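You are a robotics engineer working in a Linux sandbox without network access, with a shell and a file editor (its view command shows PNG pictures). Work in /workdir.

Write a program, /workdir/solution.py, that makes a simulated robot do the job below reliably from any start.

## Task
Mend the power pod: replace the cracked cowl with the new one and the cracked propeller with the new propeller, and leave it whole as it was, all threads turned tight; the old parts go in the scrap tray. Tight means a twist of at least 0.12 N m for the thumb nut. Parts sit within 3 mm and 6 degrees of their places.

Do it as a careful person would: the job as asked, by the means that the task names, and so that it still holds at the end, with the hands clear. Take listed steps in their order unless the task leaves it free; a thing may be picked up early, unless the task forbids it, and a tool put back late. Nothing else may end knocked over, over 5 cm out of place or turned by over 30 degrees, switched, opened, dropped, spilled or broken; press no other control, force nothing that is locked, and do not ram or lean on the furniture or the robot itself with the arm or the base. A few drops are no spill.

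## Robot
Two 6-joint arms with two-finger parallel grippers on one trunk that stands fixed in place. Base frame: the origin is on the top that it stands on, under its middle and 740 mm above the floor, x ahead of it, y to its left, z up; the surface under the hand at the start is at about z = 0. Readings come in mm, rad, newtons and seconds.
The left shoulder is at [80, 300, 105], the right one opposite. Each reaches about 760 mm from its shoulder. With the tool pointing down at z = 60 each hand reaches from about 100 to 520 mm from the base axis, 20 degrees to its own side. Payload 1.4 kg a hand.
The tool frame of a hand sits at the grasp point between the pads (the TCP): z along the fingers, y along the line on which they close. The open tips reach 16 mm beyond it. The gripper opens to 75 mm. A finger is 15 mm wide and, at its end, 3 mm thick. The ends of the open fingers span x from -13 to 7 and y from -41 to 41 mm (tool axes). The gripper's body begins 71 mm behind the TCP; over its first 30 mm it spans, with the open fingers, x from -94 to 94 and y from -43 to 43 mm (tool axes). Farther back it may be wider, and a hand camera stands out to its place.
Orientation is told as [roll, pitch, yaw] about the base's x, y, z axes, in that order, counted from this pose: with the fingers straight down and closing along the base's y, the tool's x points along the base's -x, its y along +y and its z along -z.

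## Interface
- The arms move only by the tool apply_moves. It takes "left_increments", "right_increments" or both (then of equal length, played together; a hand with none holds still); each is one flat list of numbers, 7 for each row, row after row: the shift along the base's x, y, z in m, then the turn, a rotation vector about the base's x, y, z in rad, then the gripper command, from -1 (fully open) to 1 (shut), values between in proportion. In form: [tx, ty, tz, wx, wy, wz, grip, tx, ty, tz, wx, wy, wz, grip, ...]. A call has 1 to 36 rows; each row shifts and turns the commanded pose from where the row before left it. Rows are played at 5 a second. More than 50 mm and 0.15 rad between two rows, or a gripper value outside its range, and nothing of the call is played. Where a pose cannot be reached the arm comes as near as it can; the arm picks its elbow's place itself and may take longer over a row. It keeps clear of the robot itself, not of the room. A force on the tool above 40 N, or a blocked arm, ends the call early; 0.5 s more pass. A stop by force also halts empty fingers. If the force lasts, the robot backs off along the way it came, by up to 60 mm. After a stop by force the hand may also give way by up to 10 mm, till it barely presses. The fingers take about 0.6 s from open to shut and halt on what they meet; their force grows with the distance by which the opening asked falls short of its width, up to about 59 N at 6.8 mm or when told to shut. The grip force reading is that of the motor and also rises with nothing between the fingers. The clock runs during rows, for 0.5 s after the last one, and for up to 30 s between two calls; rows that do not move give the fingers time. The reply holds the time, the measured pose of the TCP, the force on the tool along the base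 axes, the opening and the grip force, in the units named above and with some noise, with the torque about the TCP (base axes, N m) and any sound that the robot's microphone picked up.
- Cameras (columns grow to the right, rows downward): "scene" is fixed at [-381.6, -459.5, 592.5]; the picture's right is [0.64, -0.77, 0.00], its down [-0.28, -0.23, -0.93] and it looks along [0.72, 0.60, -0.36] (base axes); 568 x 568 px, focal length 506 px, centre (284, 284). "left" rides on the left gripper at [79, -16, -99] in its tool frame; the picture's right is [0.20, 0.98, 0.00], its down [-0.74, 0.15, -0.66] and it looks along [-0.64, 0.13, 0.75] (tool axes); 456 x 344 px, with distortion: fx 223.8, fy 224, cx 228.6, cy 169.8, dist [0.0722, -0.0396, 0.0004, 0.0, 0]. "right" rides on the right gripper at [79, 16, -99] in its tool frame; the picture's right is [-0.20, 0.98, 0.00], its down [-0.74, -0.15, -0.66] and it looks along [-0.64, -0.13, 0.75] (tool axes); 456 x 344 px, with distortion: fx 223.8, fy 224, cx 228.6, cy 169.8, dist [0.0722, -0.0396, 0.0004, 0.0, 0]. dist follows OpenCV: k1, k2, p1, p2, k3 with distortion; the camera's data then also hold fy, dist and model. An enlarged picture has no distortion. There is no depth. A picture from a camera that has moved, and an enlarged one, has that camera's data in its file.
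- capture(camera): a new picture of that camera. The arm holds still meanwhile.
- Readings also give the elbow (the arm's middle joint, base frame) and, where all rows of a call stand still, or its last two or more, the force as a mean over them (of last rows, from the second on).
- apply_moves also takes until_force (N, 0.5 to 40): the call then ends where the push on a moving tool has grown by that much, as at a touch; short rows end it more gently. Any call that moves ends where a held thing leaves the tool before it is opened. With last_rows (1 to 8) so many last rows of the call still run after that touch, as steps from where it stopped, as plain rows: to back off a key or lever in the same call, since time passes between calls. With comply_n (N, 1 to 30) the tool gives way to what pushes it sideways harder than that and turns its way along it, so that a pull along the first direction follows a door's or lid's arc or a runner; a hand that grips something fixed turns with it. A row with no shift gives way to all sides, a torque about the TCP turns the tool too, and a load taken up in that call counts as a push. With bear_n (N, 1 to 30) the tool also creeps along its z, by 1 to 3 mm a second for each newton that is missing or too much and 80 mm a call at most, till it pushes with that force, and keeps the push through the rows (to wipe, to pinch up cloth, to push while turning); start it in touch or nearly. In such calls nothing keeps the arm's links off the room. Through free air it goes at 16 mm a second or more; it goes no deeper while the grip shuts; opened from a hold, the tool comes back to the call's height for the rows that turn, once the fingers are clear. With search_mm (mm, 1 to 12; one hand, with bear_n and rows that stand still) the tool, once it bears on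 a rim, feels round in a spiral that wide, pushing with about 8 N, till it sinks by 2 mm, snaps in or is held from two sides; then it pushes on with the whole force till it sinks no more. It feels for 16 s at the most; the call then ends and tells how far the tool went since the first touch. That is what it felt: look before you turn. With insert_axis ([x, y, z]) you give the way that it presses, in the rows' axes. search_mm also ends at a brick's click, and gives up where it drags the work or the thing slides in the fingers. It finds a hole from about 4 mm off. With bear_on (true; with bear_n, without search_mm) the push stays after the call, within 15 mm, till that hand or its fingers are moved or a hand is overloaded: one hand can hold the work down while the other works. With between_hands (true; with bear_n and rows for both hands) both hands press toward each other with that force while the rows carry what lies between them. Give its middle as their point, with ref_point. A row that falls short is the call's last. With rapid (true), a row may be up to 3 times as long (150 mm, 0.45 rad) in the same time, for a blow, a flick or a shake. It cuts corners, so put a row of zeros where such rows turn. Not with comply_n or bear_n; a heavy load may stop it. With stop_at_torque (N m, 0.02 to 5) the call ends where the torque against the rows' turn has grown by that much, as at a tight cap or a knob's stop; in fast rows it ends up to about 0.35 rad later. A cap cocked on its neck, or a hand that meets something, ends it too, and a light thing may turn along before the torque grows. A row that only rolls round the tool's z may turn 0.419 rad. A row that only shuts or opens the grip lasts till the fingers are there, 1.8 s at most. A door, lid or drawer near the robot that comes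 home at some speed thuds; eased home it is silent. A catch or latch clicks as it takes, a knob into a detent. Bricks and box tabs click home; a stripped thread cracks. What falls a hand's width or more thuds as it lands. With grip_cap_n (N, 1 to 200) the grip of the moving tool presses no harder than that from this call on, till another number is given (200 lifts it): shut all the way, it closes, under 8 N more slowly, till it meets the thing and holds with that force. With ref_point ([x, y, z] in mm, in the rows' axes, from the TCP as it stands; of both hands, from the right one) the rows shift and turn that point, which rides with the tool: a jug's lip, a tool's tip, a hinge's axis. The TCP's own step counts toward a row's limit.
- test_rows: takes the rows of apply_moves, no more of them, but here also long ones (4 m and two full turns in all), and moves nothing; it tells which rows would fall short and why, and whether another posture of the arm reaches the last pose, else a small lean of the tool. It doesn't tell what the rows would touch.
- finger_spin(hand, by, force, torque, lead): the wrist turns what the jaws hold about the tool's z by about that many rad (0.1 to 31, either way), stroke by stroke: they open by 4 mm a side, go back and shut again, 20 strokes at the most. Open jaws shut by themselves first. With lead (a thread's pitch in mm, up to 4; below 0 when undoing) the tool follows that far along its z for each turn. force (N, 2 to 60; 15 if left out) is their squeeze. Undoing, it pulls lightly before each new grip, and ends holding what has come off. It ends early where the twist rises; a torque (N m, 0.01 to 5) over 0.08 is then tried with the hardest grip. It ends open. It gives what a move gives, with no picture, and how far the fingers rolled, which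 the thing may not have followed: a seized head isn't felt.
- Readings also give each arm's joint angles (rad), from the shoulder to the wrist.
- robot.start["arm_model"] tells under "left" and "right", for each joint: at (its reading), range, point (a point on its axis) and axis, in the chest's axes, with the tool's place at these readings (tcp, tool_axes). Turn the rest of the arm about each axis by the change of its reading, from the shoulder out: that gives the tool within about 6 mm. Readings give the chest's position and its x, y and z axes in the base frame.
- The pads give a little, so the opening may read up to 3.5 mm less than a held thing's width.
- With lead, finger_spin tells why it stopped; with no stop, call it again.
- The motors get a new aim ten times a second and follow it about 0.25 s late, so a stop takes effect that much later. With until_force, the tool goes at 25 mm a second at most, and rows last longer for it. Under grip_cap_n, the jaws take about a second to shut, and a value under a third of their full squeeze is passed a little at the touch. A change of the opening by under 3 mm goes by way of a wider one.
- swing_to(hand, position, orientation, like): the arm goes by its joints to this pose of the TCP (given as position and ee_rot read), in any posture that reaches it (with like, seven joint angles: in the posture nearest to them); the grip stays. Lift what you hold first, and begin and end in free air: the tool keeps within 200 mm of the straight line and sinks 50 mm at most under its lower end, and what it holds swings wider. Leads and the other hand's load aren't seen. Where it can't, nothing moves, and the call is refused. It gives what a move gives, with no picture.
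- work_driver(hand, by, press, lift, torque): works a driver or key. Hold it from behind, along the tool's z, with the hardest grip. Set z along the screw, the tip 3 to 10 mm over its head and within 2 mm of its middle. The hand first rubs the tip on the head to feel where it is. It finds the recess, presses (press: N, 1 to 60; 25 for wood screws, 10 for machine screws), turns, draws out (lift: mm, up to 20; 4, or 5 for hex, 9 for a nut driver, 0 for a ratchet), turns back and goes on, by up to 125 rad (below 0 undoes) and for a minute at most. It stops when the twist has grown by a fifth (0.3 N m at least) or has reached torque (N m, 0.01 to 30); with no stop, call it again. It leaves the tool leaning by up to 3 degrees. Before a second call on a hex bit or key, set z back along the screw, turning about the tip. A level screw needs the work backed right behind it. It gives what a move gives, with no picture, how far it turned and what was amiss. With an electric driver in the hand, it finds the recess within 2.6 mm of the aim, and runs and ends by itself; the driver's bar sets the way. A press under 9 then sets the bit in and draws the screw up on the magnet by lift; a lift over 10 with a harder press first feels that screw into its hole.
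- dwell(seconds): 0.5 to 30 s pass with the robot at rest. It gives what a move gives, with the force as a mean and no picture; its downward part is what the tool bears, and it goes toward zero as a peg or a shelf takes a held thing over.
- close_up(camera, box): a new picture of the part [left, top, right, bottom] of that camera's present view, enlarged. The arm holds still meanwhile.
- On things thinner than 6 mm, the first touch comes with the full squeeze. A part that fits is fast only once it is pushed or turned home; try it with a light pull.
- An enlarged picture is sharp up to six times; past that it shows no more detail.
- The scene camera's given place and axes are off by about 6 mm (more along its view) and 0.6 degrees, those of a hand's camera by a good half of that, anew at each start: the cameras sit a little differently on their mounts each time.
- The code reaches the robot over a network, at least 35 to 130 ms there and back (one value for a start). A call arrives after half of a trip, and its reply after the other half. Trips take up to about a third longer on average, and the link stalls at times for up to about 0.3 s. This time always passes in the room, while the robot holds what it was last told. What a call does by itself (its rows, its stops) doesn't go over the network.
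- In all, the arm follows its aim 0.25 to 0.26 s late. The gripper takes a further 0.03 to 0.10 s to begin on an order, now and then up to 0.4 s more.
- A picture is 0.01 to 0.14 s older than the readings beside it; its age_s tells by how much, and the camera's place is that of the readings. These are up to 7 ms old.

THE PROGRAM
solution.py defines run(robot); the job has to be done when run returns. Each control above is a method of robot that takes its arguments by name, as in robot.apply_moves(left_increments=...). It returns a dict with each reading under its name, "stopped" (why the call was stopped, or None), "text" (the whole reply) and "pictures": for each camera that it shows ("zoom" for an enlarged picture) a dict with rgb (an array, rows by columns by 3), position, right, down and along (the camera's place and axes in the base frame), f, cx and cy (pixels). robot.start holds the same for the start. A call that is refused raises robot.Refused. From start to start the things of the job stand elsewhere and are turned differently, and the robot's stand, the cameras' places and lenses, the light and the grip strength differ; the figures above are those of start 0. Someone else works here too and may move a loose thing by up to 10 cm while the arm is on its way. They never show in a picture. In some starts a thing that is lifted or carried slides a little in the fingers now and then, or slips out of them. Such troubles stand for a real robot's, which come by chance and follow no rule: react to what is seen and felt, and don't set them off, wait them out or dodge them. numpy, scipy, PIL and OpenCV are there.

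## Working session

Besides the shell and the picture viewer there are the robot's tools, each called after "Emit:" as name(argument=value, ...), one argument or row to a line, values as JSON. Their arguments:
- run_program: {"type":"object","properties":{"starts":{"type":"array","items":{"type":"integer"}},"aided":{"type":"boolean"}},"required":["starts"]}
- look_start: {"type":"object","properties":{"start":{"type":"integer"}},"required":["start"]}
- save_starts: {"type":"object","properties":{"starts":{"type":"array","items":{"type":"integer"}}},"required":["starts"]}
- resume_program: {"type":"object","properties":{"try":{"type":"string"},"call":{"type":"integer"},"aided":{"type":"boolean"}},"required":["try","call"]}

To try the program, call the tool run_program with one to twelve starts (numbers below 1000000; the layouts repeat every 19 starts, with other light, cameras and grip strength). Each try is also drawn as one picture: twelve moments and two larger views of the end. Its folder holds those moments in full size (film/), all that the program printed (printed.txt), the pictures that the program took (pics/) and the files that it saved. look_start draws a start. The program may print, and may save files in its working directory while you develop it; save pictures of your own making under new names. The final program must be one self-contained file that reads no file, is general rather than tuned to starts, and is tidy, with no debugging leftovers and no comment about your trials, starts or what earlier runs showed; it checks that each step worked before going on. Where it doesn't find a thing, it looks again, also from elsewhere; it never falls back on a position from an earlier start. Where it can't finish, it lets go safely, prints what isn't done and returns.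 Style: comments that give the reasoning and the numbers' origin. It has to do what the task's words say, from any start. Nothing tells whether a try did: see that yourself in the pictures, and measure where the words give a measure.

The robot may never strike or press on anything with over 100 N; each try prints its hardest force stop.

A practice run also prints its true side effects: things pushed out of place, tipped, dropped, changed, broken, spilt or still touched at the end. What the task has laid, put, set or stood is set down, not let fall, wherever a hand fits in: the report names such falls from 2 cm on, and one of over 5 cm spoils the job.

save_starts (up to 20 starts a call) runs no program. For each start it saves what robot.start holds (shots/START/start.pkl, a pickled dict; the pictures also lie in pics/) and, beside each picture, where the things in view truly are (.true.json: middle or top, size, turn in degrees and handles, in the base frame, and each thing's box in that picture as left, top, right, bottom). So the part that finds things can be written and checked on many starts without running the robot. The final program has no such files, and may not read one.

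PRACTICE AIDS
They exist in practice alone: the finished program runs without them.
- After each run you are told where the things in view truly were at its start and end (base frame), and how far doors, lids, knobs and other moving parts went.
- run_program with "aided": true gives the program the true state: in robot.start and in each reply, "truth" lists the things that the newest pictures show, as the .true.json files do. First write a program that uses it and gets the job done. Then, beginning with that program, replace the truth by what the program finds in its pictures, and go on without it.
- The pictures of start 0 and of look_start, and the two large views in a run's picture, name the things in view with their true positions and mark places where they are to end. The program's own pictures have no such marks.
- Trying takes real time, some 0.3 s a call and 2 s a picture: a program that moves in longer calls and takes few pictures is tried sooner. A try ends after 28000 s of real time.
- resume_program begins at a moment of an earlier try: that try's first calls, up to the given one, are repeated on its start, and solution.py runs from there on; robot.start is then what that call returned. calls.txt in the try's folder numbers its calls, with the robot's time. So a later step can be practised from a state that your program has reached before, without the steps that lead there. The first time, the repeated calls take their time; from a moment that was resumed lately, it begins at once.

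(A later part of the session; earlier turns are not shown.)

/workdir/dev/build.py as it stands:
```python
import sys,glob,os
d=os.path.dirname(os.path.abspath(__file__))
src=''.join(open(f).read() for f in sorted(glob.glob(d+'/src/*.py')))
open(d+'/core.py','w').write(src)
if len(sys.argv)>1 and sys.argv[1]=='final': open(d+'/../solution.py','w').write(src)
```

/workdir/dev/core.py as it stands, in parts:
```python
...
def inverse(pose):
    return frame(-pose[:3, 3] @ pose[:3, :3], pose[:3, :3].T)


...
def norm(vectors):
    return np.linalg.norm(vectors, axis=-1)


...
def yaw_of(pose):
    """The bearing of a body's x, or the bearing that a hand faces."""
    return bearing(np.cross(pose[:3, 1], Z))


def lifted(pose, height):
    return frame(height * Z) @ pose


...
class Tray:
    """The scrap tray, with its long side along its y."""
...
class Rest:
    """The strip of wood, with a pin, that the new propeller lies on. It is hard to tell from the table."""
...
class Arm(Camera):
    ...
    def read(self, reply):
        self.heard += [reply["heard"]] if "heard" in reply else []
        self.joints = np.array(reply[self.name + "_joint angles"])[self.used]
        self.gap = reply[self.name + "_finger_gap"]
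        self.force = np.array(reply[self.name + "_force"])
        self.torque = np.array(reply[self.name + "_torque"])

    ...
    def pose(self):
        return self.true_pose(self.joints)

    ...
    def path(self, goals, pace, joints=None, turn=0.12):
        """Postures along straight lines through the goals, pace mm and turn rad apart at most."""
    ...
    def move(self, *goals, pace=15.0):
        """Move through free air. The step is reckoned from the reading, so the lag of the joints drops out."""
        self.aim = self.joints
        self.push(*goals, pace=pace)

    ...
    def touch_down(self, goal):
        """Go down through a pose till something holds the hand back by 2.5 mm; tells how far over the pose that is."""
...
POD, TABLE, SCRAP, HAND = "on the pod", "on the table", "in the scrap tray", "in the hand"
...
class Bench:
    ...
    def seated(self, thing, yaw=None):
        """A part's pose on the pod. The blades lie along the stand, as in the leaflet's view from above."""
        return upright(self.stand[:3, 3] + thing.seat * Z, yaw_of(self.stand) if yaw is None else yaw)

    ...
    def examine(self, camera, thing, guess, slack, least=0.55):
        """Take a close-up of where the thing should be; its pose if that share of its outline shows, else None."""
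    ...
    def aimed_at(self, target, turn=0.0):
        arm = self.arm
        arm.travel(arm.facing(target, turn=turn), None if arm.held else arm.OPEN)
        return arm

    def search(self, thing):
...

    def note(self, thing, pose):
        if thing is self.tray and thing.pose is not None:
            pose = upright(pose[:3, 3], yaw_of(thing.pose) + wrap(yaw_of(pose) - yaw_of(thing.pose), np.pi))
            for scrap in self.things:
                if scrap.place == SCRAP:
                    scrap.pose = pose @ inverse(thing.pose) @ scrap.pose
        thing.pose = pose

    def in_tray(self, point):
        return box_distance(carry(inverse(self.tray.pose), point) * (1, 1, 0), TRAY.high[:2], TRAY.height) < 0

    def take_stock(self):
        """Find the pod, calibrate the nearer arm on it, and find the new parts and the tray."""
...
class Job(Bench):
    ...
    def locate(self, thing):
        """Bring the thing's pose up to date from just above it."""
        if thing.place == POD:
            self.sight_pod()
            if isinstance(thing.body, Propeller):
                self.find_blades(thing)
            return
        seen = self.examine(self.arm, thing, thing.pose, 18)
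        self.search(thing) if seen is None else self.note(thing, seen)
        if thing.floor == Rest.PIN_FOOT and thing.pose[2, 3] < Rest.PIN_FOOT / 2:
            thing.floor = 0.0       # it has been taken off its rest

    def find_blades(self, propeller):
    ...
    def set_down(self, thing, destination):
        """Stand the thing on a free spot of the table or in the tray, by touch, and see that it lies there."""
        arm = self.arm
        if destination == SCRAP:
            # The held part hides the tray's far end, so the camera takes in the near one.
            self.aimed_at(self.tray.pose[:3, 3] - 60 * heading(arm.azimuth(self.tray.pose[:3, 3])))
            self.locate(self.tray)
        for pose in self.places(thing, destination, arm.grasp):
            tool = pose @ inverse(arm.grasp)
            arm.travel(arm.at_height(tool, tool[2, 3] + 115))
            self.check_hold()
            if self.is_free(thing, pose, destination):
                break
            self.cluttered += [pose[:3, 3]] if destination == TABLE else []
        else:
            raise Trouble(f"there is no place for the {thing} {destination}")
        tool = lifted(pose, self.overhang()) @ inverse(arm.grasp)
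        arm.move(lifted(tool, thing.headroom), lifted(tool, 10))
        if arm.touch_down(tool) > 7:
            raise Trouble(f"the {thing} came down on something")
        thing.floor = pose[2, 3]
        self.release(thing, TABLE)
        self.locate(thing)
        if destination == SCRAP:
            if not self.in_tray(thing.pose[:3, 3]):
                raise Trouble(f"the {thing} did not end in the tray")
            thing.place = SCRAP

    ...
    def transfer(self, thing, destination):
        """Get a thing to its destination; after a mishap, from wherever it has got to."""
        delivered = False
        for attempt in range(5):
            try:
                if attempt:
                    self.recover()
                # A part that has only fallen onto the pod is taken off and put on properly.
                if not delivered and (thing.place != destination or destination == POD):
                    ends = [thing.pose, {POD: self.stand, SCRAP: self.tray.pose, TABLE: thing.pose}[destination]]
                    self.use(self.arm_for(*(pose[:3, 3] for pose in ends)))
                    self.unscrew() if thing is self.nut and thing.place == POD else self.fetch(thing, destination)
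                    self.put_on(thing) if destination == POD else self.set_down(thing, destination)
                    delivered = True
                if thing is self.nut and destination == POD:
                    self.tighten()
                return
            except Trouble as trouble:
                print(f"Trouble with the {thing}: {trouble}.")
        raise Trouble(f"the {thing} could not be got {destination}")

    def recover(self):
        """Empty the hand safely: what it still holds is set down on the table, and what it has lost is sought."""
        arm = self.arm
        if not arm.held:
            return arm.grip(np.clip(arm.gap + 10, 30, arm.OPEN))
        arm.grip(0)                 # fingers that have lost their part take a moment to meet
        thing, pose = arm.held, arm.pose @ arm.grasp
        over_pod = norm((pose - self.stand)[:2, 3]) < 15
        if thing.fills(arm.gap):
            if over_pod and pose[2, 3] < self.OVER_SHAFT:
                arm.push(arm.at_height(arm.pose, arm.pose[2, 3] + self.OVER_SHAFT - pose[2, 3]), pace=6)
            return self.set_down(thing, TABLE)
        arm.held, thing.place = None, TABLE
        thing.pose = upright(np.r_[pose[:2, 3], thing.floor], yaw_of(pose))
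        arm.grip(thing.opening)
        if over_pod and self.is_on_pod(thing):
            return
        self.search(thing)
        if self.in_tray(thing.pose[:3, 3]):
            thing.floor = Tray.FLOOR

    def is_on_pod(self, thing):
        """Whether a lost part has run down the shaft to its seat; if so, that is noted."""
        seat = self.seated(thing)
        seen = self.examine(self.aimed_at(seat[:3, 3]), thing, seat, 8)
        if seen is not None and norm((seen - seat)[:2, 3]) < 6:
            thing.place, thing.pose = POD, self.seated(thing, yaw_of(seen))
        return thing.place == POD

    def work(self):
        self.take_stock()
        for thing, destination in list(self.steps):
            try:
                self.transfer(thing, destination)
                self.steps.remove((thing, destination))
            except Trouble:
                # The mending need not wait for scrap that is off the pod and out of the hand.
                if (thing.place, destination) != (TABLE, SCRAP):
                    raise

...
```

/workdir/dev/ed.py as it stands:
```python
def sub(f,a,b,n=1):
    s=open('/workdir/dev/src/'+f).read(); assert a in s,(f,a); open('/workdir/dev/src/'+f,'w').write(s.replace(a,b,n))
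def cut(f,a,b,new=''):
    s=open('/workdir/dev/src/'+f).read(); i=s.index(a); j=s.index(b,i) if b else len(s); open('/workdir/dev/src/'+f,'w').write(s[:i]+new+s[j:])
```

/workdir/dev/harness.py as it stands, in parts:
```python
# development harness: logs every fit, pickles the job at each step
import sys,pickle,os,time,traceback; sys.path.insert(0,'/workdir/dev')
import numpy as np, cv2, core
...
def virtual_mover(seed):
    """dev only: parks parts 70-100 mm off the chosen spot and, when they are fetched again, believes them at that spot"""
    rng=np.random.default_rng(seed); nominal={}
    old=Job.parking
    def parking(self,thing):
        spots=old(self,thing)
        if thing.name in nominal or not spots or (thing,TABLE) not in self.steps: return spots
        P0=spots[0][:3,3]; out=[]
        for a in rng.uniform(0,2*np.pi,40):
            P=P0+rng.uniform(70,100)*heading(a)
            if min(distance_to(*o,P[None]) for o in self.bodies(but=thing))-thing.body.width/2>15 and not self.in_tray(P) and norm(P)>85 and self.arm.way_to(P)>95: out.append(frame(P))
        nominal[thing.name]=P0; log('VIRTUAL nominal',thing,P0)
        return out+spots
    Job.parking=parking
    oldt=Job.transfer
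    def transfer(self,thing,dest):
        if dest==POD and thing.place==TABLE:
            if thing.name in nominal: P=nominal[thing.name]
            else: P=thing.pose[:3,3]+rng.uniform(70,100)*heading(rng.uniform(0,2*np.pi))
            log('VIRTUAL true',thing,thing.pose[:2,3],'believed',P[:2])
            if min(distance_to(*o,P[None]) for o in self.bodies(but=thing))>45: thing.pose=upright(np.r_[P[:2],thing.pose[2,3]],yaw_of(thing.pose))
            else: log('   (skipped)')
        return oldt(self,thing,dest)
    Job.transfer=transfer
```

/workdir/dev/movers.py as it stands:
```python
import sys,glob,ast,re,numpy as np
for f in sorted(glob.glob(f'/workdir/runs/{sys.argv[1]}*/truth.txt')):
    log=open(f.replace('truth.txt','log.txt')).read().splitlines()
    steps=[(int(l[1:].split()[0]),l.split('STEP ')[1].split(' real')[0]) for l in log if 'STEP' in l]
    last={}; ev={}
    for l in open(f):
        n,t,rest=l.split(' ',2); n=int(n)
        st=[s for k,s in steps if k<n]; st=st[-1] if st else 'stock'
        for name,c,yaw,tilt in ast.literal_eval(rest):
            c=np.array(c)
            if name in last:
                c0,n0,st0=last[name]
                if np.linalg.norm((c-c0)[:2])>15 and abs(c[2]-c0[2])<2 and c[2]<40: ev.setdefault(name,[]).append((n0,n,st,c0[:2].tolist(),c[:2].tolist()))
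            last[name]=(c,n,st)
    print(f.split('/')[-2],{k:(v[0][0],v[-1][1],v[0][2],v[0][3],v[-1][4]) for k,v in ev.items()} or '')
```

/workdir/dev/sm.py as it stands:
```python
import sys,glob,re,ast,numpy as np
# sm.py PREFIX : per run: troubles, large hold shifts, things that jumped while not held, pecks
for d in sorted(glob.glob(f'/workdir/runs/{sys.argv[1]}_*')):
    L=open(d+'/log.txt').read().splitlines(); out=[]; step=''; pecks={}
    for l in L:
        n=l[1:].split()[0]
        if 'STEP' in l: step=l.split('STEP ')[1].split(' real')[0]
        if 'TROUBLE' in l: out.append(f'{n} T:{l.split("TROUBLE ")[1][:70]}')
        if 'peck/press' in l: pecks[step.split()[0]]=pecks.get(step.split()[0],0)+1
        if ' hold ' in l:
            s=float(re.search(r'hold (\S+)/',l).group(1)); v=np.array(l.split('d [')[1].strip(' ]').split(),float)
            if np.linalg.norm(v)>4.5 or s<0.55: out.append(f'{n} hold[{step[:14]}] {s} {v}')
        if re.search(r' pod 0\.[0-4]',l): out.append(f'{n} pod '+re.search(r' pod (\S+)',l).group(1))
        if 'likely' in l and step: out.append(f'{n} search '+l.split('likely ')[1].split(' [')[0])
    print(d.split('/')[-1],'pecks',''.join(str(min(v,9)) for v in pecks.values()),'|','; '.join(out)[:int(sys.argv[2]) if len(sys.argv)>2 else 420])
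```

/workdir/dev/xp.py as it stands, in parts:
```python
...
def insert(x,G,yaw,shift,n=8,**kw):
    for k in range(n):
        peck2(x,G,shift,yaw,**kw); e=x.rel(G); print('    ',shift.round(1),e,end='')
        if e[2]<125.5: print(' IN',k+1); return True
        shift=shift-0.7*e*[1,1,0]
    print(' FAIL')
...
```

```bash
cd /workdir; grep -n "VIRTUAL\|TROUBLE" runs/038_start4/log.txt | cut -c1-150; awk '/STEP 4/{p=1} /STEP 5/{p=0} p' runs/038_start4/log.txt | cut -c1-200 | sed -n 10,60p
```

```text
37:[26 30s] VIRTUAL nominal cone [234.5 142.9   0. ]
100:[84 155s] VIRTUAL nominal thumb nut [259.2  62.6   0. ]
114:[93 169s] VIRTUAL nominal washer [242.1  49.3   0. ]
161:[128 223s] VIRTUAL nominal backplate [271.5 591.3   0. ]
177:[140 245s] TROUBLE the backplate came down on something
187:[146 252s] TROUBLE the backplate came down on something
197:[152 260s] TROUBLE the backplate came down on something
236:[179 300s] VIRTUAL true new cowl [234.2 477.1] believed [161.6 451.3]
268:[207 342s] VIRTUAL true backplate [269.6 592.2] believed [271.5 591.3]
291:[225 373s] VIRTUAL true new propeller [343.1 525.5] believed [253.2 509.4]
322:[248 414s] VIRTUAL true washer [240.8  51.4] believed [242.1  49.3]
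345:[267 446s] VIRTUAL true thumb nut [270.2 -21.2] believed [259.2  62.6]
446:[359 609s] VIRTUAL true cone [233.8 143. ] believed [234.5 142.9]
[135 236s]     mv fetch/lift/push 9 [368.  303.6 148.4] [-0.1 -0.   0.6] F [-7.9 -1.5 -4.2] Tz 0.05 gap 44.7 50.0  
[136 240s]     mv set_down/travel 17 [273. 590. 133.] [-0.1 -0.3 54. ] F [ 0.1 -1.1 -0.8] Tz 0.01 gap 44.7 50.2  
[137 240s]   fit 29 hold 0.93/87 [272.4 590.8 116.8] [-0.3 -0.2 53.1] d [-0.6  0.9 -0.3]
[137 240s]    grasp [-0.  -0.2 15.7] [0.3 0.  1. ] room [272.3 590.6 117. ] [-0.3 -0.2 53.1] TRUE [271.0, 593.0] z[109.0, 119.0] yaw -36.0 tilt 2
[138 240s]    shares [  0. 100.]
[138 240s]   free True [271.5 591.3] on the table
[139 243s]     mv set_down/move/push 9 [271.2 593.6  27. ] [ 0.   0.3 54.1] F [ 0.5 -0.1  0.6] Tz -0.01 gap 44.7 49.7  
[140 245s]     mv set_down/touch_down/push 5 [271.3 592.6  22.8] [ 0.   0.3 54. ] F [2.9 3.9 7.3] Tz -0.05 gap 44.7 50.1  
[140 245s] TROUBLE the backplate came down on something
[140 245s] RECOVER
[141 245s]     mv recover/grip 1 [271.3 592.6  22.8] [ 0.   0.3 54. ] F [2.4 3.  8.7] Tz -0.02 gap 44.7 50.1  
[142 248s]     mv recover/set_down/travel 12 [271.7 592.1 119.2] [ 0.4 -0.4 54.1] F [-0.8  1.6  0.1] Tz -0.05 gap 44.7 49.8  
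[143 248s]   fit 30 hold 0.92/86 [270.6 593.  103. ] [ 0.2 -0.3 53.2] d [-1.2  0.8 -0.4]
[143 248s]    grasp [ 0.1 -0.2 15.6] [0.3 0.  1. ] room [270.5 592.7 103.4] [ 0.2 -0.3 53.2] TRUE [269.0, 595.0] z[95.0, 105.0] yaw -36.0 tilt 1
[144 248s]    shares [  0. 100.]
[144 248s]   free True [271.5 591.3] on the table
[145 251s]     mv set_down/move/push 8 [271.6 590.2  29.1] [ 0.4  0.3 53.9] F [-0.5  0.9  0.9] Tz -0.03 gap 44.7 49.8  
[146 252s]     mv set_down/touch_down/push 5 [271.8 591.   22.9] [ 0.5  0.2 54. ] F [3.3 3.8 6. ] Tz 0.0 gap 44.7 49.6  
[146 252s] TROUBLE the backplate came down on something
[146 252s] RECOVER
[147 253s]     mv recover/grip 1 [271.8 591.   22.9] [ 0.5  0.2 54. ] F [2.8 3.5 6.7] Tz -0.03 gap 44.7 50.3  
[148 256s]     mv recover/set_down/travel 12 [270.1 591.1 118.3] [ 0.2 -0.1 54. ] F [-4.2 -6.3 -3.2] Tz 0.02 gap 44.7 49.7  
[149 256s]   fit 31 hold 0.94/87 [269.4 591.5 102.3] [-0.1 -0.  53.1] d [-0.7  0.5 -0.4]
[149 256s]    grasp [ 0.1 -0.2 15.5] [0.3 0.  1. ] room [269.3 591.2 102.7] [-0.1 -0.  53.1] TRUE [269.0, 593.0] z[95.0, 104.0] yaw -36.0 tilt 1
[150 256s]    shares [  0. 100.]
[150 256s]   free True [271.5 591.3] on the table
[151 258s]     mv set_down/move/push 8 [273.9 592.3  26.9] [ 0.1 -0.1 53.8] F [-0.8  0.   0.1] Tz -0.02 gap 44.7 49.9  
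[152 260s]     mv set_down/touch_down/push 5 [273.7 591.9  23.1] [ 0.1 -0.2 53.8] F [3.1 5.6 7.8] Tz 0.01 gap 44.7 50.3  
[152 260s] TROUBLE the backplate came down on something
[152 260s] RECOVER
[153 261s]     mv recover/grip 1 [273.7 591.9  23.1] [ 0.1 -0.2 53.8] F [2.5 4.2 7.2] Tz -0.05 gap 44.7 49.5  
[154 264s]     mv recover/set_down/travel 12 [272.2 589.4 118.9] [ 0.4  0.3 54. ] F [-2.6 -4.3 -2. ] Tz 0.0 gap 44.7 49.8  
[155 264s]   fit 32 hold 0.92/86 [271.5 589.9 102.9] [ 0.1  0.5 53. ] d [-0.6  0.8 -0.5]
[155 264s]    grasp [ 0.2 -0.2 15.4] [0.3 0.1 1. ] room [271.4 589.6 103.4] [ 0.1  0.5 53. ] TRUE [270.0, 592.0] z[95.0, 105.0] yaw -36.0 tilt 2
[156 264s]    shares [  0. 100.]
[156 264s]   free True [271.5 591.3] on the table
[157 266s]     mv set_down/move/push 8 [270.2 591.6  27.6] [ 0.3 -0.1 54.1] F [-0.1  0.4  0. ] Tz -0.03 gap 44.7 50.4  
[158 268s]     mv set_down/touch_down/push 5 [271.3 591.7  22.4] [ 0.3 -0.7 54.1] F [0.8 2.3 6.1] Tz 0.02 gap 44.7 50.0  
[159 269s]     mv set_down/release/push 4 [271.2 592.2  23.6] [ 0.4 -0.8 54.1] F [1.6 2.1 1.2] Tz -0.02 gap 44.7 50.3  
[160 270s]     mv set_down/release/grip 1 [271.9 590.9  23.4] [ 0.2 -0.8 54.1] F [0.9 1.6 2.1] Tz -0.02 gap 56.6 0.3  
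[161 272s]     mv release/move/push 6 [272.3 592.1  48.9] [ 0.4 -0.5 54.1] F [-0.2  0.5 -1.5] Tz -0.04 gap 56.6 0.0  
[162 272s]   fit 33 ex left backplate 0.96/98 [269.6 592.2   7.4] [ 0.5 -0.5 53.1] d [-1.7  0.  -0.8]
[162 272s]    -> [269.6 592.2   7.4] [ 0.   0.  53.1] TRUE [269.0, 590.0] z[0.0, 8.0] yaw -36.0 tilt 0
```

```bash
cd /workdir; python3 - <<'E'
import glob,re,numpy as np
R=[]
for f in sorted(glob.glob('runs/03[1-8]_start*/log.txt')):
    L=open(f).read().splitlines(); pod=None
    for i,l in enumerate(L):
        if 'CAL ' in l and pod is None: pod=np.array(re.findall(r'\[(.*?)\]',l)[3].split(),float)
        if 'release/move/push' in l and i+2<len(L) and ' ex ' in L[i+1] and '-> [' in L[i+2]:
            p=np.array(re.findall(r'\[(.*?)\]',L[i+2])[1].split(),float); name=re.search(r'ex \w+ (.*?) \d',L[i+1])[1]
            if p[2]<40: R.append((p[2]-(4 if 'cracked' in name else 0),np.linalg.norm((p-pod)[:2]),name,f[5:-8],p[:2]))
z=np.array([r[0] for r in R]); w=np.array([r[1] for r in R]); print(len(z),z.mean(),z.std())
for a,b in((0,200),(200,260),(260,320),(320,500)):
    m=(w>=a)&(w<b); print(a,b,m.sum(),z[m].mean().round(1),z[m].std().round(1),z[m].min(),z[m].max())
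for r in sorted(R,key=lambda r:-abs(r[0]))[:12]: print(r)
E
grep CAL runs/038_start4/log.txt
```

```text
348 1.018390804597701 1.6109559335020804
0 200 192 0.8 1.5 -4.8 6.2
200 260 68 1.4 1.5 -1.4 4.0
260 320 58 1.6 1.7 -2.1 7.4
320 500 30 0.4 1.6 -2.6 4.9
(np.float64(7.4), np.float64(304.59573207778215), 'backplate', '038_start4', array([269.6, 592.2]))
(np.float64(6.2), np.float64(166.4699672613652), 'backplate', '038_start17', array([181.7, -33.9]))
(np.float64(5.5), np.float64(268.26764620430845), 'cracked propeller', '036_start1011', array([455.7,  49.6]))
(np.float64(4.9), np.float64(346.1348436664532), 'backplate', '036_start310', array([147.5, 572. ]))
(np.float64(-4.8), np.float64(139.08360794860047), 'cone', '032_start8', array([240. , 369.3]))
(np.float64(4.300000000000001), np.float64(184.91105970168465), 'cracked propeller', '034_start70111', array([491.9, 167.5]))
(np.float64(4.2), np.float64(349.4619006415434), 'thumb nut', '038_start9', array([305.2, 649.4]))
(np.float64(4.1), np.float64(165.96023620132624), 'cracked propeller', '037_start3', array([418.2, 148.4]))
(np.float64(4.0), np.float64(229.7151496963141), 'cracked cowl', '033_start13', array([333. ,  77.9]))
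(np.float64(4.0), np.float64(240.37730758122746), 'washer', '038_start1', array([324.6, 539.7]))
(np.float64(3.9000000000000004), np.float64(228.46673718508782), 'cracked cowl', '033_start203', array([334.1,  78.4]))
(np.float64(3.9000000000000004), np.float64(266.9440578098715), 'cracked propeller', '034_start1011', array([455.6,  51.3]))
[15 22s] CAL left [-0.  -0.5 -0.9  2.3 -0.2 -2.8] [ 0.  -0.   1.9] [367.6 303.8   0. ] [ 0.   0.  -0.4]
```

```bash
cd /workdir/dev; cat > /tmp/e.py <<'E'
import sys; sys.path.insert(0,'/workdir/dev')
from ed import sub,cut
f='60_job.py'
sub(f,'''        arm.move(lifted(tool, thing.headroom), lifted(tool, 10))
        if arm.touch_down(tool) > 7:
''','''        # Away from the pod the arm's model may miss the table's height by 8 mm.
        arm.move(lifted(tool, thing.headroom), lifted(tool, 13))
        if arm.touch_down(tool) > 11:
''')
sub(f,'''        if thing.floor == Rest.PIN_FOOT and thing.pose[2, 3] < Rest.PIN_FOOT / 2:
            thing.floor = 0.0       # it has been taken off its rest
''','')
sub(f,'''                if attempt:
                    self.recover()
''','''                if attempt:
                    self.recover()
                    if thing.place == TABLE:
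                        self.search(thing)
''')
sub(f,'''        """Empty the hand safely: what it still holds is set down on the table, and what it has lost is sought."""''',
'''        """Empty the hand safely. What it still holds is set down on the table; what it has lost should lie below."""''')
cut(f,"        if over_pod and self.is_on_pod(thing):","    def work(self):",'''        if over_pod:                # it may have run down the shaft to its seat
            seat = self.seated(thing)
            seen = self.examine(self.aimed_at(seat[:3, 3]), thing, seat, 8)
            if seen is not None and norm((seen - seat)[:2, 3]) < 6:
                thing.place, thing.pose = POD, self.seated(thing, yaw_of(seen))

''')
f='50_bench.py'
sub(f,'''    def note(self, thing, pose):
        if thing is self.tray and thing.pose is not None:
''','''    def note(self, thing, pose):
        """Keep a thing's new pose, with what follows from it: scrap rides with the tray."""
        if thing is self.tray and thing.pose is not None:
''')
sub(f,'''                    scrap.pose = pose @ inverse(thing.pose) @ scrap.pose
        thing.pose = pose
''','''                    scrap.pose = pose @ inverse(thing.pose) @ scrap.pose
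        elif self.tray.pose is not None and self.in_tray(pose[:3, 3]):
            thing.floor = Tray.FLOOR
        elif pose[2, 3] < Rest.PIN_FOOT / 2:
            thing.floor = 0.0
        thing.pose = pose
''')
E
python3 /tmp/e.py && python3 build.py && python3 - <<'E'
s=open('/workdir/dev/harness.py').read()
s=s.replace("if thing.name in nominal or not spots or (thing,TABLE) not in self.steps: return spots","if not spots or (thing,TABLE) not in self.steps: return spots\n        if thing.name in nominal: return cache[thing.name]+spots")
s=s.replace("nominal={}\n","nominal={}; cache={}\n").replace("nominal[thing.name]=P0;","nominal[thing.name]=P0; cache[thing.name]=out;")
open('/workdir/dev/harness.py','w').write(s)
E
sed -n '/def transfer/,/def work/p' core.py
```

```text
    def transfer(self, thing, destination):
        """Get a thing to its destination; after a mishap, from wherever it has got to."""
        delivered = False
        for attempt in range(5):
            try:
                if attempt:
                    self.recover()
                    if thing.place == TABLE:
                        self.search(thing)
                # A part that has only fallen onto the pod is taken off and put on properly.
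                if not delivered and (thing.place != destination or destination == POD):
                    ends = [thing.pose, {POD: self.stand, SCRAP: self.tray.pose, TABLE: thing.pose}[destination]]
                    self.use(self.arm_for(*(pose[:3, 3] for pose in ends)))
                    self.unscrew() if thing is self.nut and thing.place == POD else self.fetch(thing, destination)
                    self.put_on(thing) if destination == POD else self.set_down(thing, destination)
                    delivered = True
                if thing is self.nut and destination == POD:
                    self.tighten()
                return
            except Trouble as trouble:
                print(f"Trouble with the {thing}: {trouble}.")
        raise Trouble(f"the {thing} could not be got {destination}")

    def recover(self):
        """Empty the hand safely. What it still holds is set down on the table; what it has lost should lie below."""
        arm = self.arm
        if not arm.held:
            return arm.grip(np.clip(arm.gap + 10, 30, arm.OPEN))
        arm.grip(0)                 # fingers that have lost their part take a moment to meet
        thing, pose = arm.held, arm.pose @ arm.grasp
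        over_pod = norm((pose - self.stand)[:2, 3]) < 15
        if thing.fills(arm.gap):
            if over_pod and pose[2, 3] < self.OVER_SHAFT:
                arm.push(arm.at_height(arm.pose, arm.pose[2, 3] + self.OVER_SHAFT - pose[2, 3]), pace=6)
            return self.set_down(thing, TABLE)
        arm.held, thing.place = None, TABLE
        thing.pose = upright(np.r_[pose[:2, 3], thing.floor], yaw_of(pose))
        arm.grip(thing.opening)
        if over_pod:                # it may have run down the shaft to its seat
            seat = self.seated(thing)
            seen = self.examine(self.aimed_at(seat[:3, 3]), thing, seat, 8)
            if seen is not None and norm((seen - seat)[:2, 3]) < 6:
                thing.place, thing.pose = POD, self.seated(thing, yaw_of(seen))

    def work(self):
```

```bash
cd /workdir; python3 - <<'E'
import glob,re,collections
C=collections.Counter()
for f in sorted(glob.glob('runs/03[1-8]_start*/log.txt')):
    seq=[];step=''
    for l in open(f):
        if 'STEP' in l: step=l.split('STEP ')[1].split()[0]
        m=re.search(r"'heard': '(.*?)'",l)
        if m: seq.append((step,l.split('mv ')[1].split()[0],m[1]))
    for s in seq: C[s]+=1
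for k in sorted(C): print(k,C[k])
E
```

```text
('0', 'fetch/grip', 'pop') 2
('0', 'fetch/lift/push', 'pop') 57
('0', 'fetch/lift/push', 'snap') 1
('1', 'unscrew/lift/push', 'thud') 2
('10', 'fetch/grip', 'snap') 1
('10', 'fetch/lift/push', 'pop') 1
('10', 'peck/press/push', 'snap') 1
('11', 'peck/press/push', 'snap') 21
('11', 'pecks/press/push', 'snap') 8
('11', 'put_on/peck/push', 'snap') 1
('11', 'put_on/press/push', 'snap') 10
('11', 'snap_on/pecks/push', 'snap') 3
('2', 'fetch/lift/push', 'thud') 1
('2', 'set_down/travel', 'thud') 1
('3', 'set_down/travel', 'thud') 1
('4', 'fetch/lift/push', 'thud') 1
('9', 'put_on/travel', 'thud') 1
```

Emit:
run_program(
  starts=[0,2,3,7,11,16,17,18],
  aided=true,
)

```text
start 0: the program ran to its end; ended at 780 s after 530 calls; force stops 0; side effects: none; picture: runs/039_start0/film.png
truly, at the start (base frame, mm): new cowl middle [375.0, 544.0, 26.0], turned -18.0 degrees; spinner backplate middle [367.0, 305.0, 95.0], turned -90.0 degrees; new propeller middle [254.0, 390.0, 20.0], turned -63.0 degrees; spinner cone middle [367.0, 305.0, 124.0], turned -90.0 degrees; cracked cowl middle [367.0, 305.0, 62.0], turned -90.0 degrees; cracked propeller middle [367.0, 305.0, 103.0], turned -90.0 degrees; scrap top [460.0, 107.0, 4.0], turned -91.0 degrees; red plug middle [434.0, -275.0, 6.0], turned -90.0 degrees; orange plug middle [430.0, -330.0, 6.0], turned -90.0 degrees; red plug middle [434.0, -215.0, 6.0], turned -90.0 degrees; red lead middle [313.0, -245.0, 3.0]; black plug middle [434.0, -160.0, 6.0], turned -90.0 degrees; propeller rest middle [254.0, 390.0, 12.0], turned -63.0 degrees; black lead middle [313.0, -130.0, 3.0]; scrap tray middle [460.0, 107.0, 15.0], turned -91.0 degrees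; black plug middle [434.0, -100.0, 6.0], turned -90.0 degrees
truly, at the end (base frame, mm): new cowl middle [367.0, 304.0, 62.0], turned -55.0 degrees; spinner backplate middle [368.0, 305.0, 95.0], turned -85.0 degrees; new propeller middle [367.0, 306.0, 103.0], turned -90.0 degrees; thick washer middle [367.0, 305.0, 111.0], turned -91.0 degrees; thumb nut middle [367.0, 305.0, 119.0], turned -130.0 degrees; spinner cone middle [367.0, 305.0, 124.0], turned -90.0 degrees; cracked cowl middle [393.0, 90.0, 30.0], turned -123.0 degrees; cracked propeller middle [463.0, 144.0, 9.0], turned -2.0 degrees; red plug middle [434.0, -275.0, 6.0], turned -90.0 degrees; orange plug middle [430.0, -330.0, 6.0], turned -90.0 degrees; red plug middle [434.0, -215.0, 6.0], turned -90.0 degrees; red lead middle [313.0, -245.0, 3.0]; black plug middle [434.0, -160.0, 6.0], turned -90.0 degrees; propeller rest middle [253.0, 389.0, 12.0], turned -63.0 degrees; black lead middle [313.0, -130.0, 3.0]; black plug middle [434.0, -100.0, 6.0], turned -90.0 degrees

start 2: the program ran to its end; ended at 625 s after 356 calls; force stops 0; side effects: none; picture: runs/039_start2/film.png
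truly, at the start (base frame, mm): new cowl middle [313.0, 605.0, 26.0], turned -71.0 degrees; spinner backplate middle [367.0, 305.0, 95.0], turned -90.0 degrees; new propeller middle [430.0, 502.0, 20.0], turned -90.0 degrees; spinner cone middle [367.0, 305.0, 124.0], turned -90.0 degrees; cracked cowl middle [367.0, 305.0, 62.0], turned -90.0 degrees; cracked propeller middle [367.0, 305.0, 103.0], turned -90.0 degrees; scrap top [373.0, 104.0, 4.0], turned -97.0 degrees; red plug middle [434.0, -275.0, 6.0], turned -90.0 degrees; orange plug middle [430.0, -330.0, 6.0], turned -90.0 degrees; red plug middle [434.0, -215.0, 6.0], turned -90.0 degrees; red lead middle [313.0, -245.0, 3.0]; black plug middle [434.0, -160.0, 6.0], turned -90.0 degrees; black lead middle [313.0, -130.0, 3.0]; scrap tray middle [373.0, 104.0, 15.0], turned -97.0 degrees; black plug middle [434.0, -100.0, 6.0], turned -90.0 degrees; propeller rest middle [430.0, 502.0, 12.0], turned -90.0 degrees
truly, at the end (base frame, mm): new cowl middle [367.0, 305.0, 62.0], turned -81.0 degrees; spinner backplate middle [367.0, 305.0, 95.0], turned -91.0 degrees; new propeller middle [367.0, 305.0, 103.0], turned -89.0 degrees; thick washer middle [367.0, 305.0, 111.0], turned -12.0 degrees; thumb nut middle [367.0, 305.0, 119.0], turned -158.0 degrees; spinner cone middle [367.0, 305.0, 124.0], turned -90.0 degrees; cracked cowl middle [301.0, 95.0, 30.0], turned -131.0 degrees; cracked propeller middle [375.0, 142.0, 9.0], turned 172.0 degrees; scrap top [373.0, 104.0, 4.0], turned -97.0 degrees; red plug middle [434.0, -275.0, 6.0], turned -90.0 degrees; orange plug middle [430.0, -330.0, 6.0], turned -90.0 degrees; red plug middle [434.0, -215.0, 6.0], turned -90.0 degrees; red lead middle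 [313.0, -245.0, 3.0]; black plug middle [434.0, -160.0, 6.0], turned -90.0 degrees; black lead middle [313.0, -130.0, 3.0]; black plug middle [434.0, -100.0, 6.0], turned -90.0 degrees

start 3: the program ran to its end; ended at 661 s after 383 calls; force stops 0; side effects: none; picture: runs/039_start3/film.png
truly, at the start (base frame, mm): new cowl middle [409.0, 413.0, 26.0], turned -55.0 degrees; spinner backplate middle [367.0, 305.0, 95.0], turned -90.0 degrees; new propeller middle [357.0, 554.0, 20.0], turned -128.0 degrees; spinner cone middle [367.0, 305.0, 124.0], turned -90.0 degrees; cracked cowl middle [367.0, 305.0, 62.0], turned -90.0 degrees; cracked propeller middle [367.0, 305.0, 103.0], turned -90.0 degrees; scrap top [402.0, 112.0, 4.0], turned -113.0 degrees; red plug middle [434.0, -275.0, 6.0], turned -90.0 degrees; orange plug middle [430.0, -330.0, 6.0], turned -90.0 degrees; red plug middle [434.0, -215.0, 6.0], turned -90.0 degrees; red lead middle [313.0, -245.0, 3.0]; black plug middle [434.0, -160.0, 6.0], turned -90.0 degrees; scrap tray middle [402.0, 112.0, 15.0], turned -113.0 degrees; black lead middle [313.0, -130.0, 3.0]; black plug middle [434.0, -100.0, 6.0], turned -90.0 degrees; leaflet middle [624.0, 468.0, 133.0], turned -89.0 degrees
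truly, at the end (base frame, mm): new cowl middle [367.0, 305.0, 62.0], turned -73.0 degrees; spinner backplate middle [367.0, 305.0, 94.0], turned -92.0 degrees; new propeller middle [367.0, 305.0, 103.0], turned -91.0 degrees; thick washer middle [366.0, 305.0, 110.0], turned -92.0 degrees; thumb nut middle [367.0, 305.0, 119.0], turned -103.0 degrees; spinner cone middle [367.0, 305.0, 124.0], turned -90.0 degrees; cracked cowl middle [330.0, 116.0, 30.0], turned -125.0 degrees; cracked propeller middle [415.0, 150.0, 9.0], turned 157.0 degrees; red plug middle [434.0, -275.0, 6.0], turned -90.0 degrees; orange plug middle [430.0, -330.0, 6.0], turned -90.0 degrees; red plug middle [434.0, -215.0, 6.0], turned -90.0 degrees; red lead middle [313.0, -245.0, 3.0]; black plug middle [434.0, -160.0, 6.0], turned -90.0 degrees; black lead middle [313.0, -130.0, 3.0]; black plug middle [434.0, -100.0, 6.0], turned -90.0 degrees; propeller rest middle [357.0, 554.0, 12.0], turned -128.0 degrees

start 7: the program ran to its end; ended at 682 s after 384 calls; force stops 0; side effects: none; picture: runs/039_start7/film.png
truly, at the start (base frame, mm): new cowl middle [429.0, 411.0, 26.0], turned -46.0 degrees; spinner backplate middle [367.0, 305.0, 95.0], turned -90.0 degrees; new propeller middle [213.0, 448.0, 20.0], turned -101.0 degrees; spinner cone middle [367.0, 305.0, 124.0], turned -90.0 degrees; cracked cowl middle [367.0, 305.0, 62.0], turned -90.0 degrees; cracked propeller middle [367.0, 305.0, 103.0], turned -90.0 degrees; scrap top [337.0, 127.0, 4.0], turned -115.0 degrees; red plug middle [434.0, -275.0, 6.0], turned -90.0 degrees; orange plug middle [430.0, -330.0, 6.0], turned -90.0 degrees; red plug middle [434.0, -215.0, 6.0], turned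 -90.0 degrees; red lead middle [313.0, -245.0, 3.0]; black plug middle [434.0, -160.0, 6.0], turned -90.0 degrees; scrap tray middle [337.0, 127.0, 15.0], turned -115.0 degrees; black lead middle [313.0, -130.0, 3.0]; black plug middle [434.0, -100.0, 6.0], turned -90.0 degrees; propeller rest middle [213.0, 448.0, 12.0], turned -101.0 degrees
truly, at the end (base frame, mm): new cowl middle [367.0, 304.0, 62.0], turned -22.0 degrees; spinner backplate middle [367.0, 305.0, 95.0], turned 31.0 degrees; new propeller middle [367.0, 305.0, 103.0], turned -90.0 degrees; thick washer middle [366.0, 305.0, 111.0], turned -151.0 degrees; thumb nut middle [367.0, 305.0, 119.0], turned -105.0 degrees; spinner cone middle [367.0, 305.0, 124.0], turned -90.0 degrees; cracked cowl middle [331.0, 109.0, 30.0], turned -126.0 degrees; cracked propeller middle [351.0, 161.0, 9.0], turned -24.0 degrees; scrap top [337.0, 127.0, 4.0], turned -115.0 degrees; red plug middle [434.0, -275.0, 6.0], turned -90.0 degrees; orange plug middle [430.0, -330.0, 6.0], turned -90.0 degrees; red plug middle [434.0, -215.0, 6.0], turned -90.0 degrees; red lead middle [313.0, -245.0, 3.0]; black plug middle [434.0, -160.0, 6.0], turned -90.0 degrees; propeller rest middle [213.0, 448.0, 12.0], turned -101.0 degrees; black lead middle [313.0, -130.0, 3.0]

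start 11: the program ran to its end; ended at 690 s after 498 calls; force stops 0; side effects: none; picture: runs/039_start11/film.png
truly, at the start (base frame, mm): new cowl middle [421.0, 177.0, 26.0], turned 29.0 degrees; spinner backplate middle [317.0, 55.0, 95.0], turned -90.0 degrees; new propeller middle [169.0, 185.0, 20.0], turned -82.0 degrees; spinner cone middle [317.0, 55.0, 124.0], turned -90.0 degrees; cracked cowl middle [317.0, 55.0, 62.0], turned -90.0 degrees; cracked propeller middle [317.0, 55.0, 103.0], turned -90.0 degrees; scrap top [412.0, -228.0, 4.0], turned -87.0 degrees; black plug middle [384.0, -350.0, 6.0], turned -90.0 degrees; scrap tray middle [412.0, -228.0, 15.0], turned -87.0 degrees; black plug middle [384.0, -410.0, 6.0], turned -90.0 degrees; black lead middle [263.0, -380.0, 3.0]; red plug middle [384.0, -465.0, 6.0], turned -90.0 degrees; red plug middle [384.0, -525.0, 6.0], turned -90.0 degrees; leaflet middle [616.0, 135.0, 133.0], turned -90.0 degrees; red lead middle [263.0, -495.0, 3.0]; propeller rest middle [169.0, 185.0, 12.0], turned -82.0 degrees
truly, at the end (base frame, mm): new cowl middle [317.0, 55.0, 62.0], turned -7.0 degrees; spinner backplate middle [317.0, 55.0, 95.0], turned -91.0 degrees; new propeller middle [317.0, 55.0, 103.0], turned -90.0 degrees; thick washer middle [317.0, 55.0, 111.0], turned -91.0 degrees; thumb nut middle [317.0, 55.0, 119.0], turned -157.0 degrees; spinner cone middle [317.0, 55.0, 124.0], turned -89.0 degrees; cracked cowl middle [343.0, -213.0, 30.0], turned -128.0 degrees; cracked propeller middle [414.0, -270.0, 9.0], turned -178.0 degrees; scrap top [412.0, -228.0, 4.0], turned -87.0 degrees; black lead middle [263.0, -380.0, 3.0]; red lead middle [263.0,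 -495.0, 3.0]; black plug middle [384.0, -410.0, 6.0], turned -90.0 degrees; black plug middle [384.0, -350.0, 6.0], turned -90.0 degrees; red plug middle [384.0, -465.0, 6.0], turned -90.0 degrees; red plug middle [384.0, -525.0, 6.0], turned -90.0 degrees; propeller rest middle [169.0, 185.0, 12.0], turned -82.0 degrees
Trouble with the new propeller: the left hand has no way to get the new propeller on the pod.

start 16: the program ran to its end; ended at 744 s after 504 calls; force stops 0; side effects: none; picture: runs/039_start16/film.png
truly, at the start (base frame, mm): new cowl middle [171.0, 159.0, 26.0], turned 32.0 degrees; spinner backplate middle [317.0, 55.0, 95.0], turned -90.0 degrees; new propeller middle [314.0, 237.0, 20.0], turned -76.0 degrees; spinner cone middle [317.0, 55.0, 124.0], turned -90.0 degrees; cracked cowl middle [317.0, 55.0, 62.0], turned -90.0 degrees; cracked propeller middle [317.0, 55.0, 103.0], turned -90.0 degrees; scrap top [440.0, -196.0, 4.0], turned -82.0 degrees; black plug middle [384.0, -350.0, 6.0], turned -90.0 degrees; propeller rest middle [314.0, 237.0, 12.0], turned -76.0 degrees; scrap tray middle [440.0, -196.0, 15.0], turned -82.0 degrees; black plug middle [384.0, -410.0, 6.0], turned -90.0 degrees; black lead middle [263.0, -380.0, 3.0]; red plug middle [384.0, -465.0, 6.0], turned -90.0 degrees; leaflet middle [539.0, 141.0, 133.0], turned -93.0 degrees; red plug middle [384.0, -525.0, 6.0], turned -90.0 degrees; red lead middle [263.0, -495.0, 3.0]
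truly, at the end (base frame, mm): new cowl middle [317.0, 55.0, 62.0], turned 19.0 degrees; spinner backplate middle [316.0, 55.0, 95.0], turned -11.0 degrees; new propeller middle [317.0, 55.0, 103.0], turned 90.0 degrees; thick washer middle [317.0, 55.0, 111.0], turned -90.0 degrees; thumb nut middle [317.0, 55.0, 119.0], turned 39.0 degrees; spinner cone middle [317.0, 55.0, 124.0], turned -91.0 degrees; cracked cowl middle [368.0, -193.0, 30.0], turned -124.0 degrees; cracked propeller middle [448.0, -239.0, 9.0], turned -172.0 degrees; scrap top [440.0, -196.0, 4.0], turned -82.0 degrees; black lead middle [263.0, -380.0, 3.0]; red lead middle [263.0, -495.0, 3.0]; black plug middle [384.0, -410.0, 6.0], turned -90.0 degrees; black plug middle [384.0, -350.0, 6.0], turned -90.0 degrees; red plug middle [384.0, -465.0, 6.0], turned -90.0 degrees; propeller rest middle [313.0, 237.0, 12.0], turned -76.0 degrees; red plug middle [384.0, -525.0, 6.0], turned -90.0 degrees

start 17: the program ran to its end; ended at 817 s after 753 calls; force stops 0; side effects: none; picture: runs/039_start17/film.png
truly, at the start (base frame, mm): new cowl middle [134.0, 106.0, 26.0], turned 39.0 degrees; spinner backplate middle [317.0, 55.0, 95.0], turned -90.0 degrees; new propeller middle [299.0, 303.0, 20.0], turned -106.0 degrees; spinner cone middle [317.0, 55.0, 124.0], turned -90.0 degrees; cracked cowl middle [317.0, 55.0, 62.0], turned -90.0 degrees; cracked propeller middle [317.0, 55.0, 103.0], turned -90.0 degrees; scrap top [390.0, -194.0, 4.0], turned -77.0 degrees; black plug middle [384.0, -350.0, 6.0], turned -90.0 degrees; propeller rest middle [299.0, 303.0, 12.0], turned -106.0 degrees; scrap tray middle [390.0, -194.0, 15.0], turned -77.0 degrees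; black plug middle [384.0, -410.0, 6.0], turned -90.0 degrees; leaflet middle [539.0, 200.0, 133.0], turned -104.0 degrees; black lead middle [263.0, -380.0, 3.0]; red plug middle [384.0, -465.0, 6.0], turned -90.0 degrees; red plug middle [384.0, -525.0, 6.0], turned -90.0 degrees; red lead middle [263.0, -495.0, 3.0]
truly, at the end (base frame, mm): new cowl middle [317.0, 55.0, 62.0], turned 63.0 degrees; spinner backplate middle [317.0, 55.0, 95.0], turned -112.0 degrees; new propeller middle [317.0, 54.0, 103.0], turned 90.0 degrees; thick washer middle [317.0, 55.0, 111.0], turned -133.0 degrees; thumb nut middle [317.0, 55.0, 119.0], turned -94.0 degrees; spinner cone middle [317.0, 55.0, 124.0], turned -90.0 degrees; cracked cowl middle [381.0, -177.0, 30.0], turned -123.0 degrees; cracked propeller middle [391.0, -234.0, 9.0], turned -167.0 degrees; scrap top [390.0, -194.0, 4.0], turned -77.0 degrees; black lead middle [263.0, -380.0, 3.0]; propeller rest middle [297.0, 304.0, 12.0], turned -105.0 degrees; red lead middle [263.0, -495.0, 3.0]; black plug middle [384.0, -410.0, 6.0], turned -90.0 degrees; black plug middle [384.0, -350.0, 6.0], turned -90.0 degrees; red plug middle [384.0, -465.0, 6.0], turned -90.0 degrees; red plug middle [384.0, -525.0, 6.0], turned -90.0 degrees
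Trouble with the new cowl: the left hand has no way to get the new cowl on the pod.
Trouble with the cone: the cone cannot be put on as it is held.

start 18: the program ran to its end; ended at 690 s after 452 calls; force stops 0; side effects: none; picture: runs/039_start18/film.png
truly, at the start (base frame, mm): new cowl middle [318.0, 161.0, 26.0], turned 104.0 degrees; spinner backplate middle [317.0, 55.0, 95.0], turned -90.0 degrees; new propeller middle [191.0, 164.0, 20.0], turned -62.0 degrees; spinner cone middle [317.0, 55.0, 124.0], turned -90.0 degrees; cracked cowl middle [317.0, 55.0, 62.0], turned -90.0 degrees; cracked propeller middle [317.0, 55.0, 103.0], turned -90.0 degrees; scrap top [417.0, -208.0, 4.0], turned -84.0 degrees; black plug middle [384.0, -350.0, 6.0], turned -90.0 degrees; scrap tray middle [417.0, -208.0, 15.0], turned -84.0 degrees; black plug middle [384.0, -410.0, 6.0], turned -90.0 degrees; black lead middle [263.0, -380.0, 3.0]; red plug middle [384.0, -465.0, 6.0], turned -90.0 degrees; leaflet middle [555.0, 127.0, 133.0], turned -87.0 degrees; red plug middle [384.0, -525.0, 6.0], turned -90.0 degrees; propeller rest middle [191.0, 164.0, 12.0], turned -62.0 degrees; red lead middle [263.0, -495.0, 3.0]
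truly, at the end (base frame, mm): new cowl middle [317.0, 55.0, 62.0], turned 88.0 degrees; spinner backplate middle [317.0, 55.0, 95.0], turned -90.0 degrees; new propeller middle [317.0, 55.0, 103.0], turned -90.0 degrees; thick washer middle [317.0, 55.0, 111.0], turned -91.0 degrees; thumb nut middle [317.0, 55.0, 119.0], turned -152.0 degrees; spinner cone middle [317.0, 55.0, 124.0], turned -89.0 degrees; cracked cowl middle [345.0, -202.0, 30.0], turned -125.0 degrees; cracked propeller middle [419.0, -251.0, 9.0], turned -173.0 degrees; scrap top [418.0, -212.0, 4.0], turned -84.0 degrees; black lead middle [263.0, -380.0, 3.0]; red lead middle [263.0, -495.0, 3.0]; black plug middle [384.0, -410.0, 6.0], turned -90.0 degrees; black plug middle [384.0, -350.0, 6.0], turned -90.0 degrees; red plug middle [384.0, -465.0, 6.0], turned -90.0 degrees; red plug middle [384.0, -525.0, 6.0], turned -90.0 degrees; orange plug middle [380.0, -580.0, 6.0], turned -90.0 degrees
```

```bash
cd /workdir; cat solution.py; python3 dev/sm.py 039 700; python3 dev/movers.py 039 | cut -c1-250
```

```text
import sys; sys.path.insert(0,'/workdir/dev')
import harness, numpy as np
def run(robot):
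    harness.virtual_mover(int(np.asarray(robot.start['pictures']['scene']['rgb']).sum()))
    harness.go(robot)
039_start0 pecks 111211 | 203 search left backplate; 226 search left new propeller; 271 search left washer; 306 search left thumb nut; 316 hold[10 thumb nut o] 0.71 [ 6.5 -0.1 -3. ]; 456 search left cone; 464 search left cone
039_start11 pecks 111121 | 207 search left backplate; 302 T:the left hand has no way to get the new propeller on the pod; 305 search left new propeller; 307 search left new propeller; 310 search left new propeller; 312 search scene new propeller; 349 search left washer; 375 search left thumb nut; 480 search left cone
039_start16 pecks 111211 | 206 search left new cowl; 236 search left backplate; 267 search left new propeller; 293 search left washer; 322 search left thumb nut; 432 search left cone
039_start17 pecks 111111 | 371 T:the left hand has no way to get the new cowl on the pod; 374 search left new cowl; 400 search left backplate; 425 search left new propeller; 451 search left washer; 476 search left thumb nut; 488 hold[10 thumb nut o] 0.64 [-3.5 -0.8 -3.8]; 593 search left cone; 596 search left cone; 699 T:the cone cannot be put on as it is held; 712 search left cone
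039_start18 pecks 111111 | 195 search left new cowl; 221 search left backplate; 271 search left washer; 300 search left thumb nut; 305 search left thumb nut; 434 search left cone
039_start2 pecks 111111 | 185 search left backplate; 209 search left new propeller; 233 search left washer; 256 search left thumb nut; 266 hold[10 thumb nut o] 0.63 [ 4.3  0.2 -2.9]; 337 search left cone
039_start3 pecks 112111 | 195 search left backplate; 218 search left new propeller; 244 search left washer; 269 search left thumb nut; 364 search left cone
039_start7 pecks 111111 | 178 search left new cowl; 201 search left backplate; 225 search left new propeller; 250 search left washer; 273 search left thumb nut; 366 search left cone
039_start0 
039_start11 {'new cowl': (180, 181, '6 new cowl on the pod', [421.0, 177.0], [460.0, 238.0])}
039_start16 
039_start17 
039_start18 
039_start2 
039_start3 
039_start7 
```

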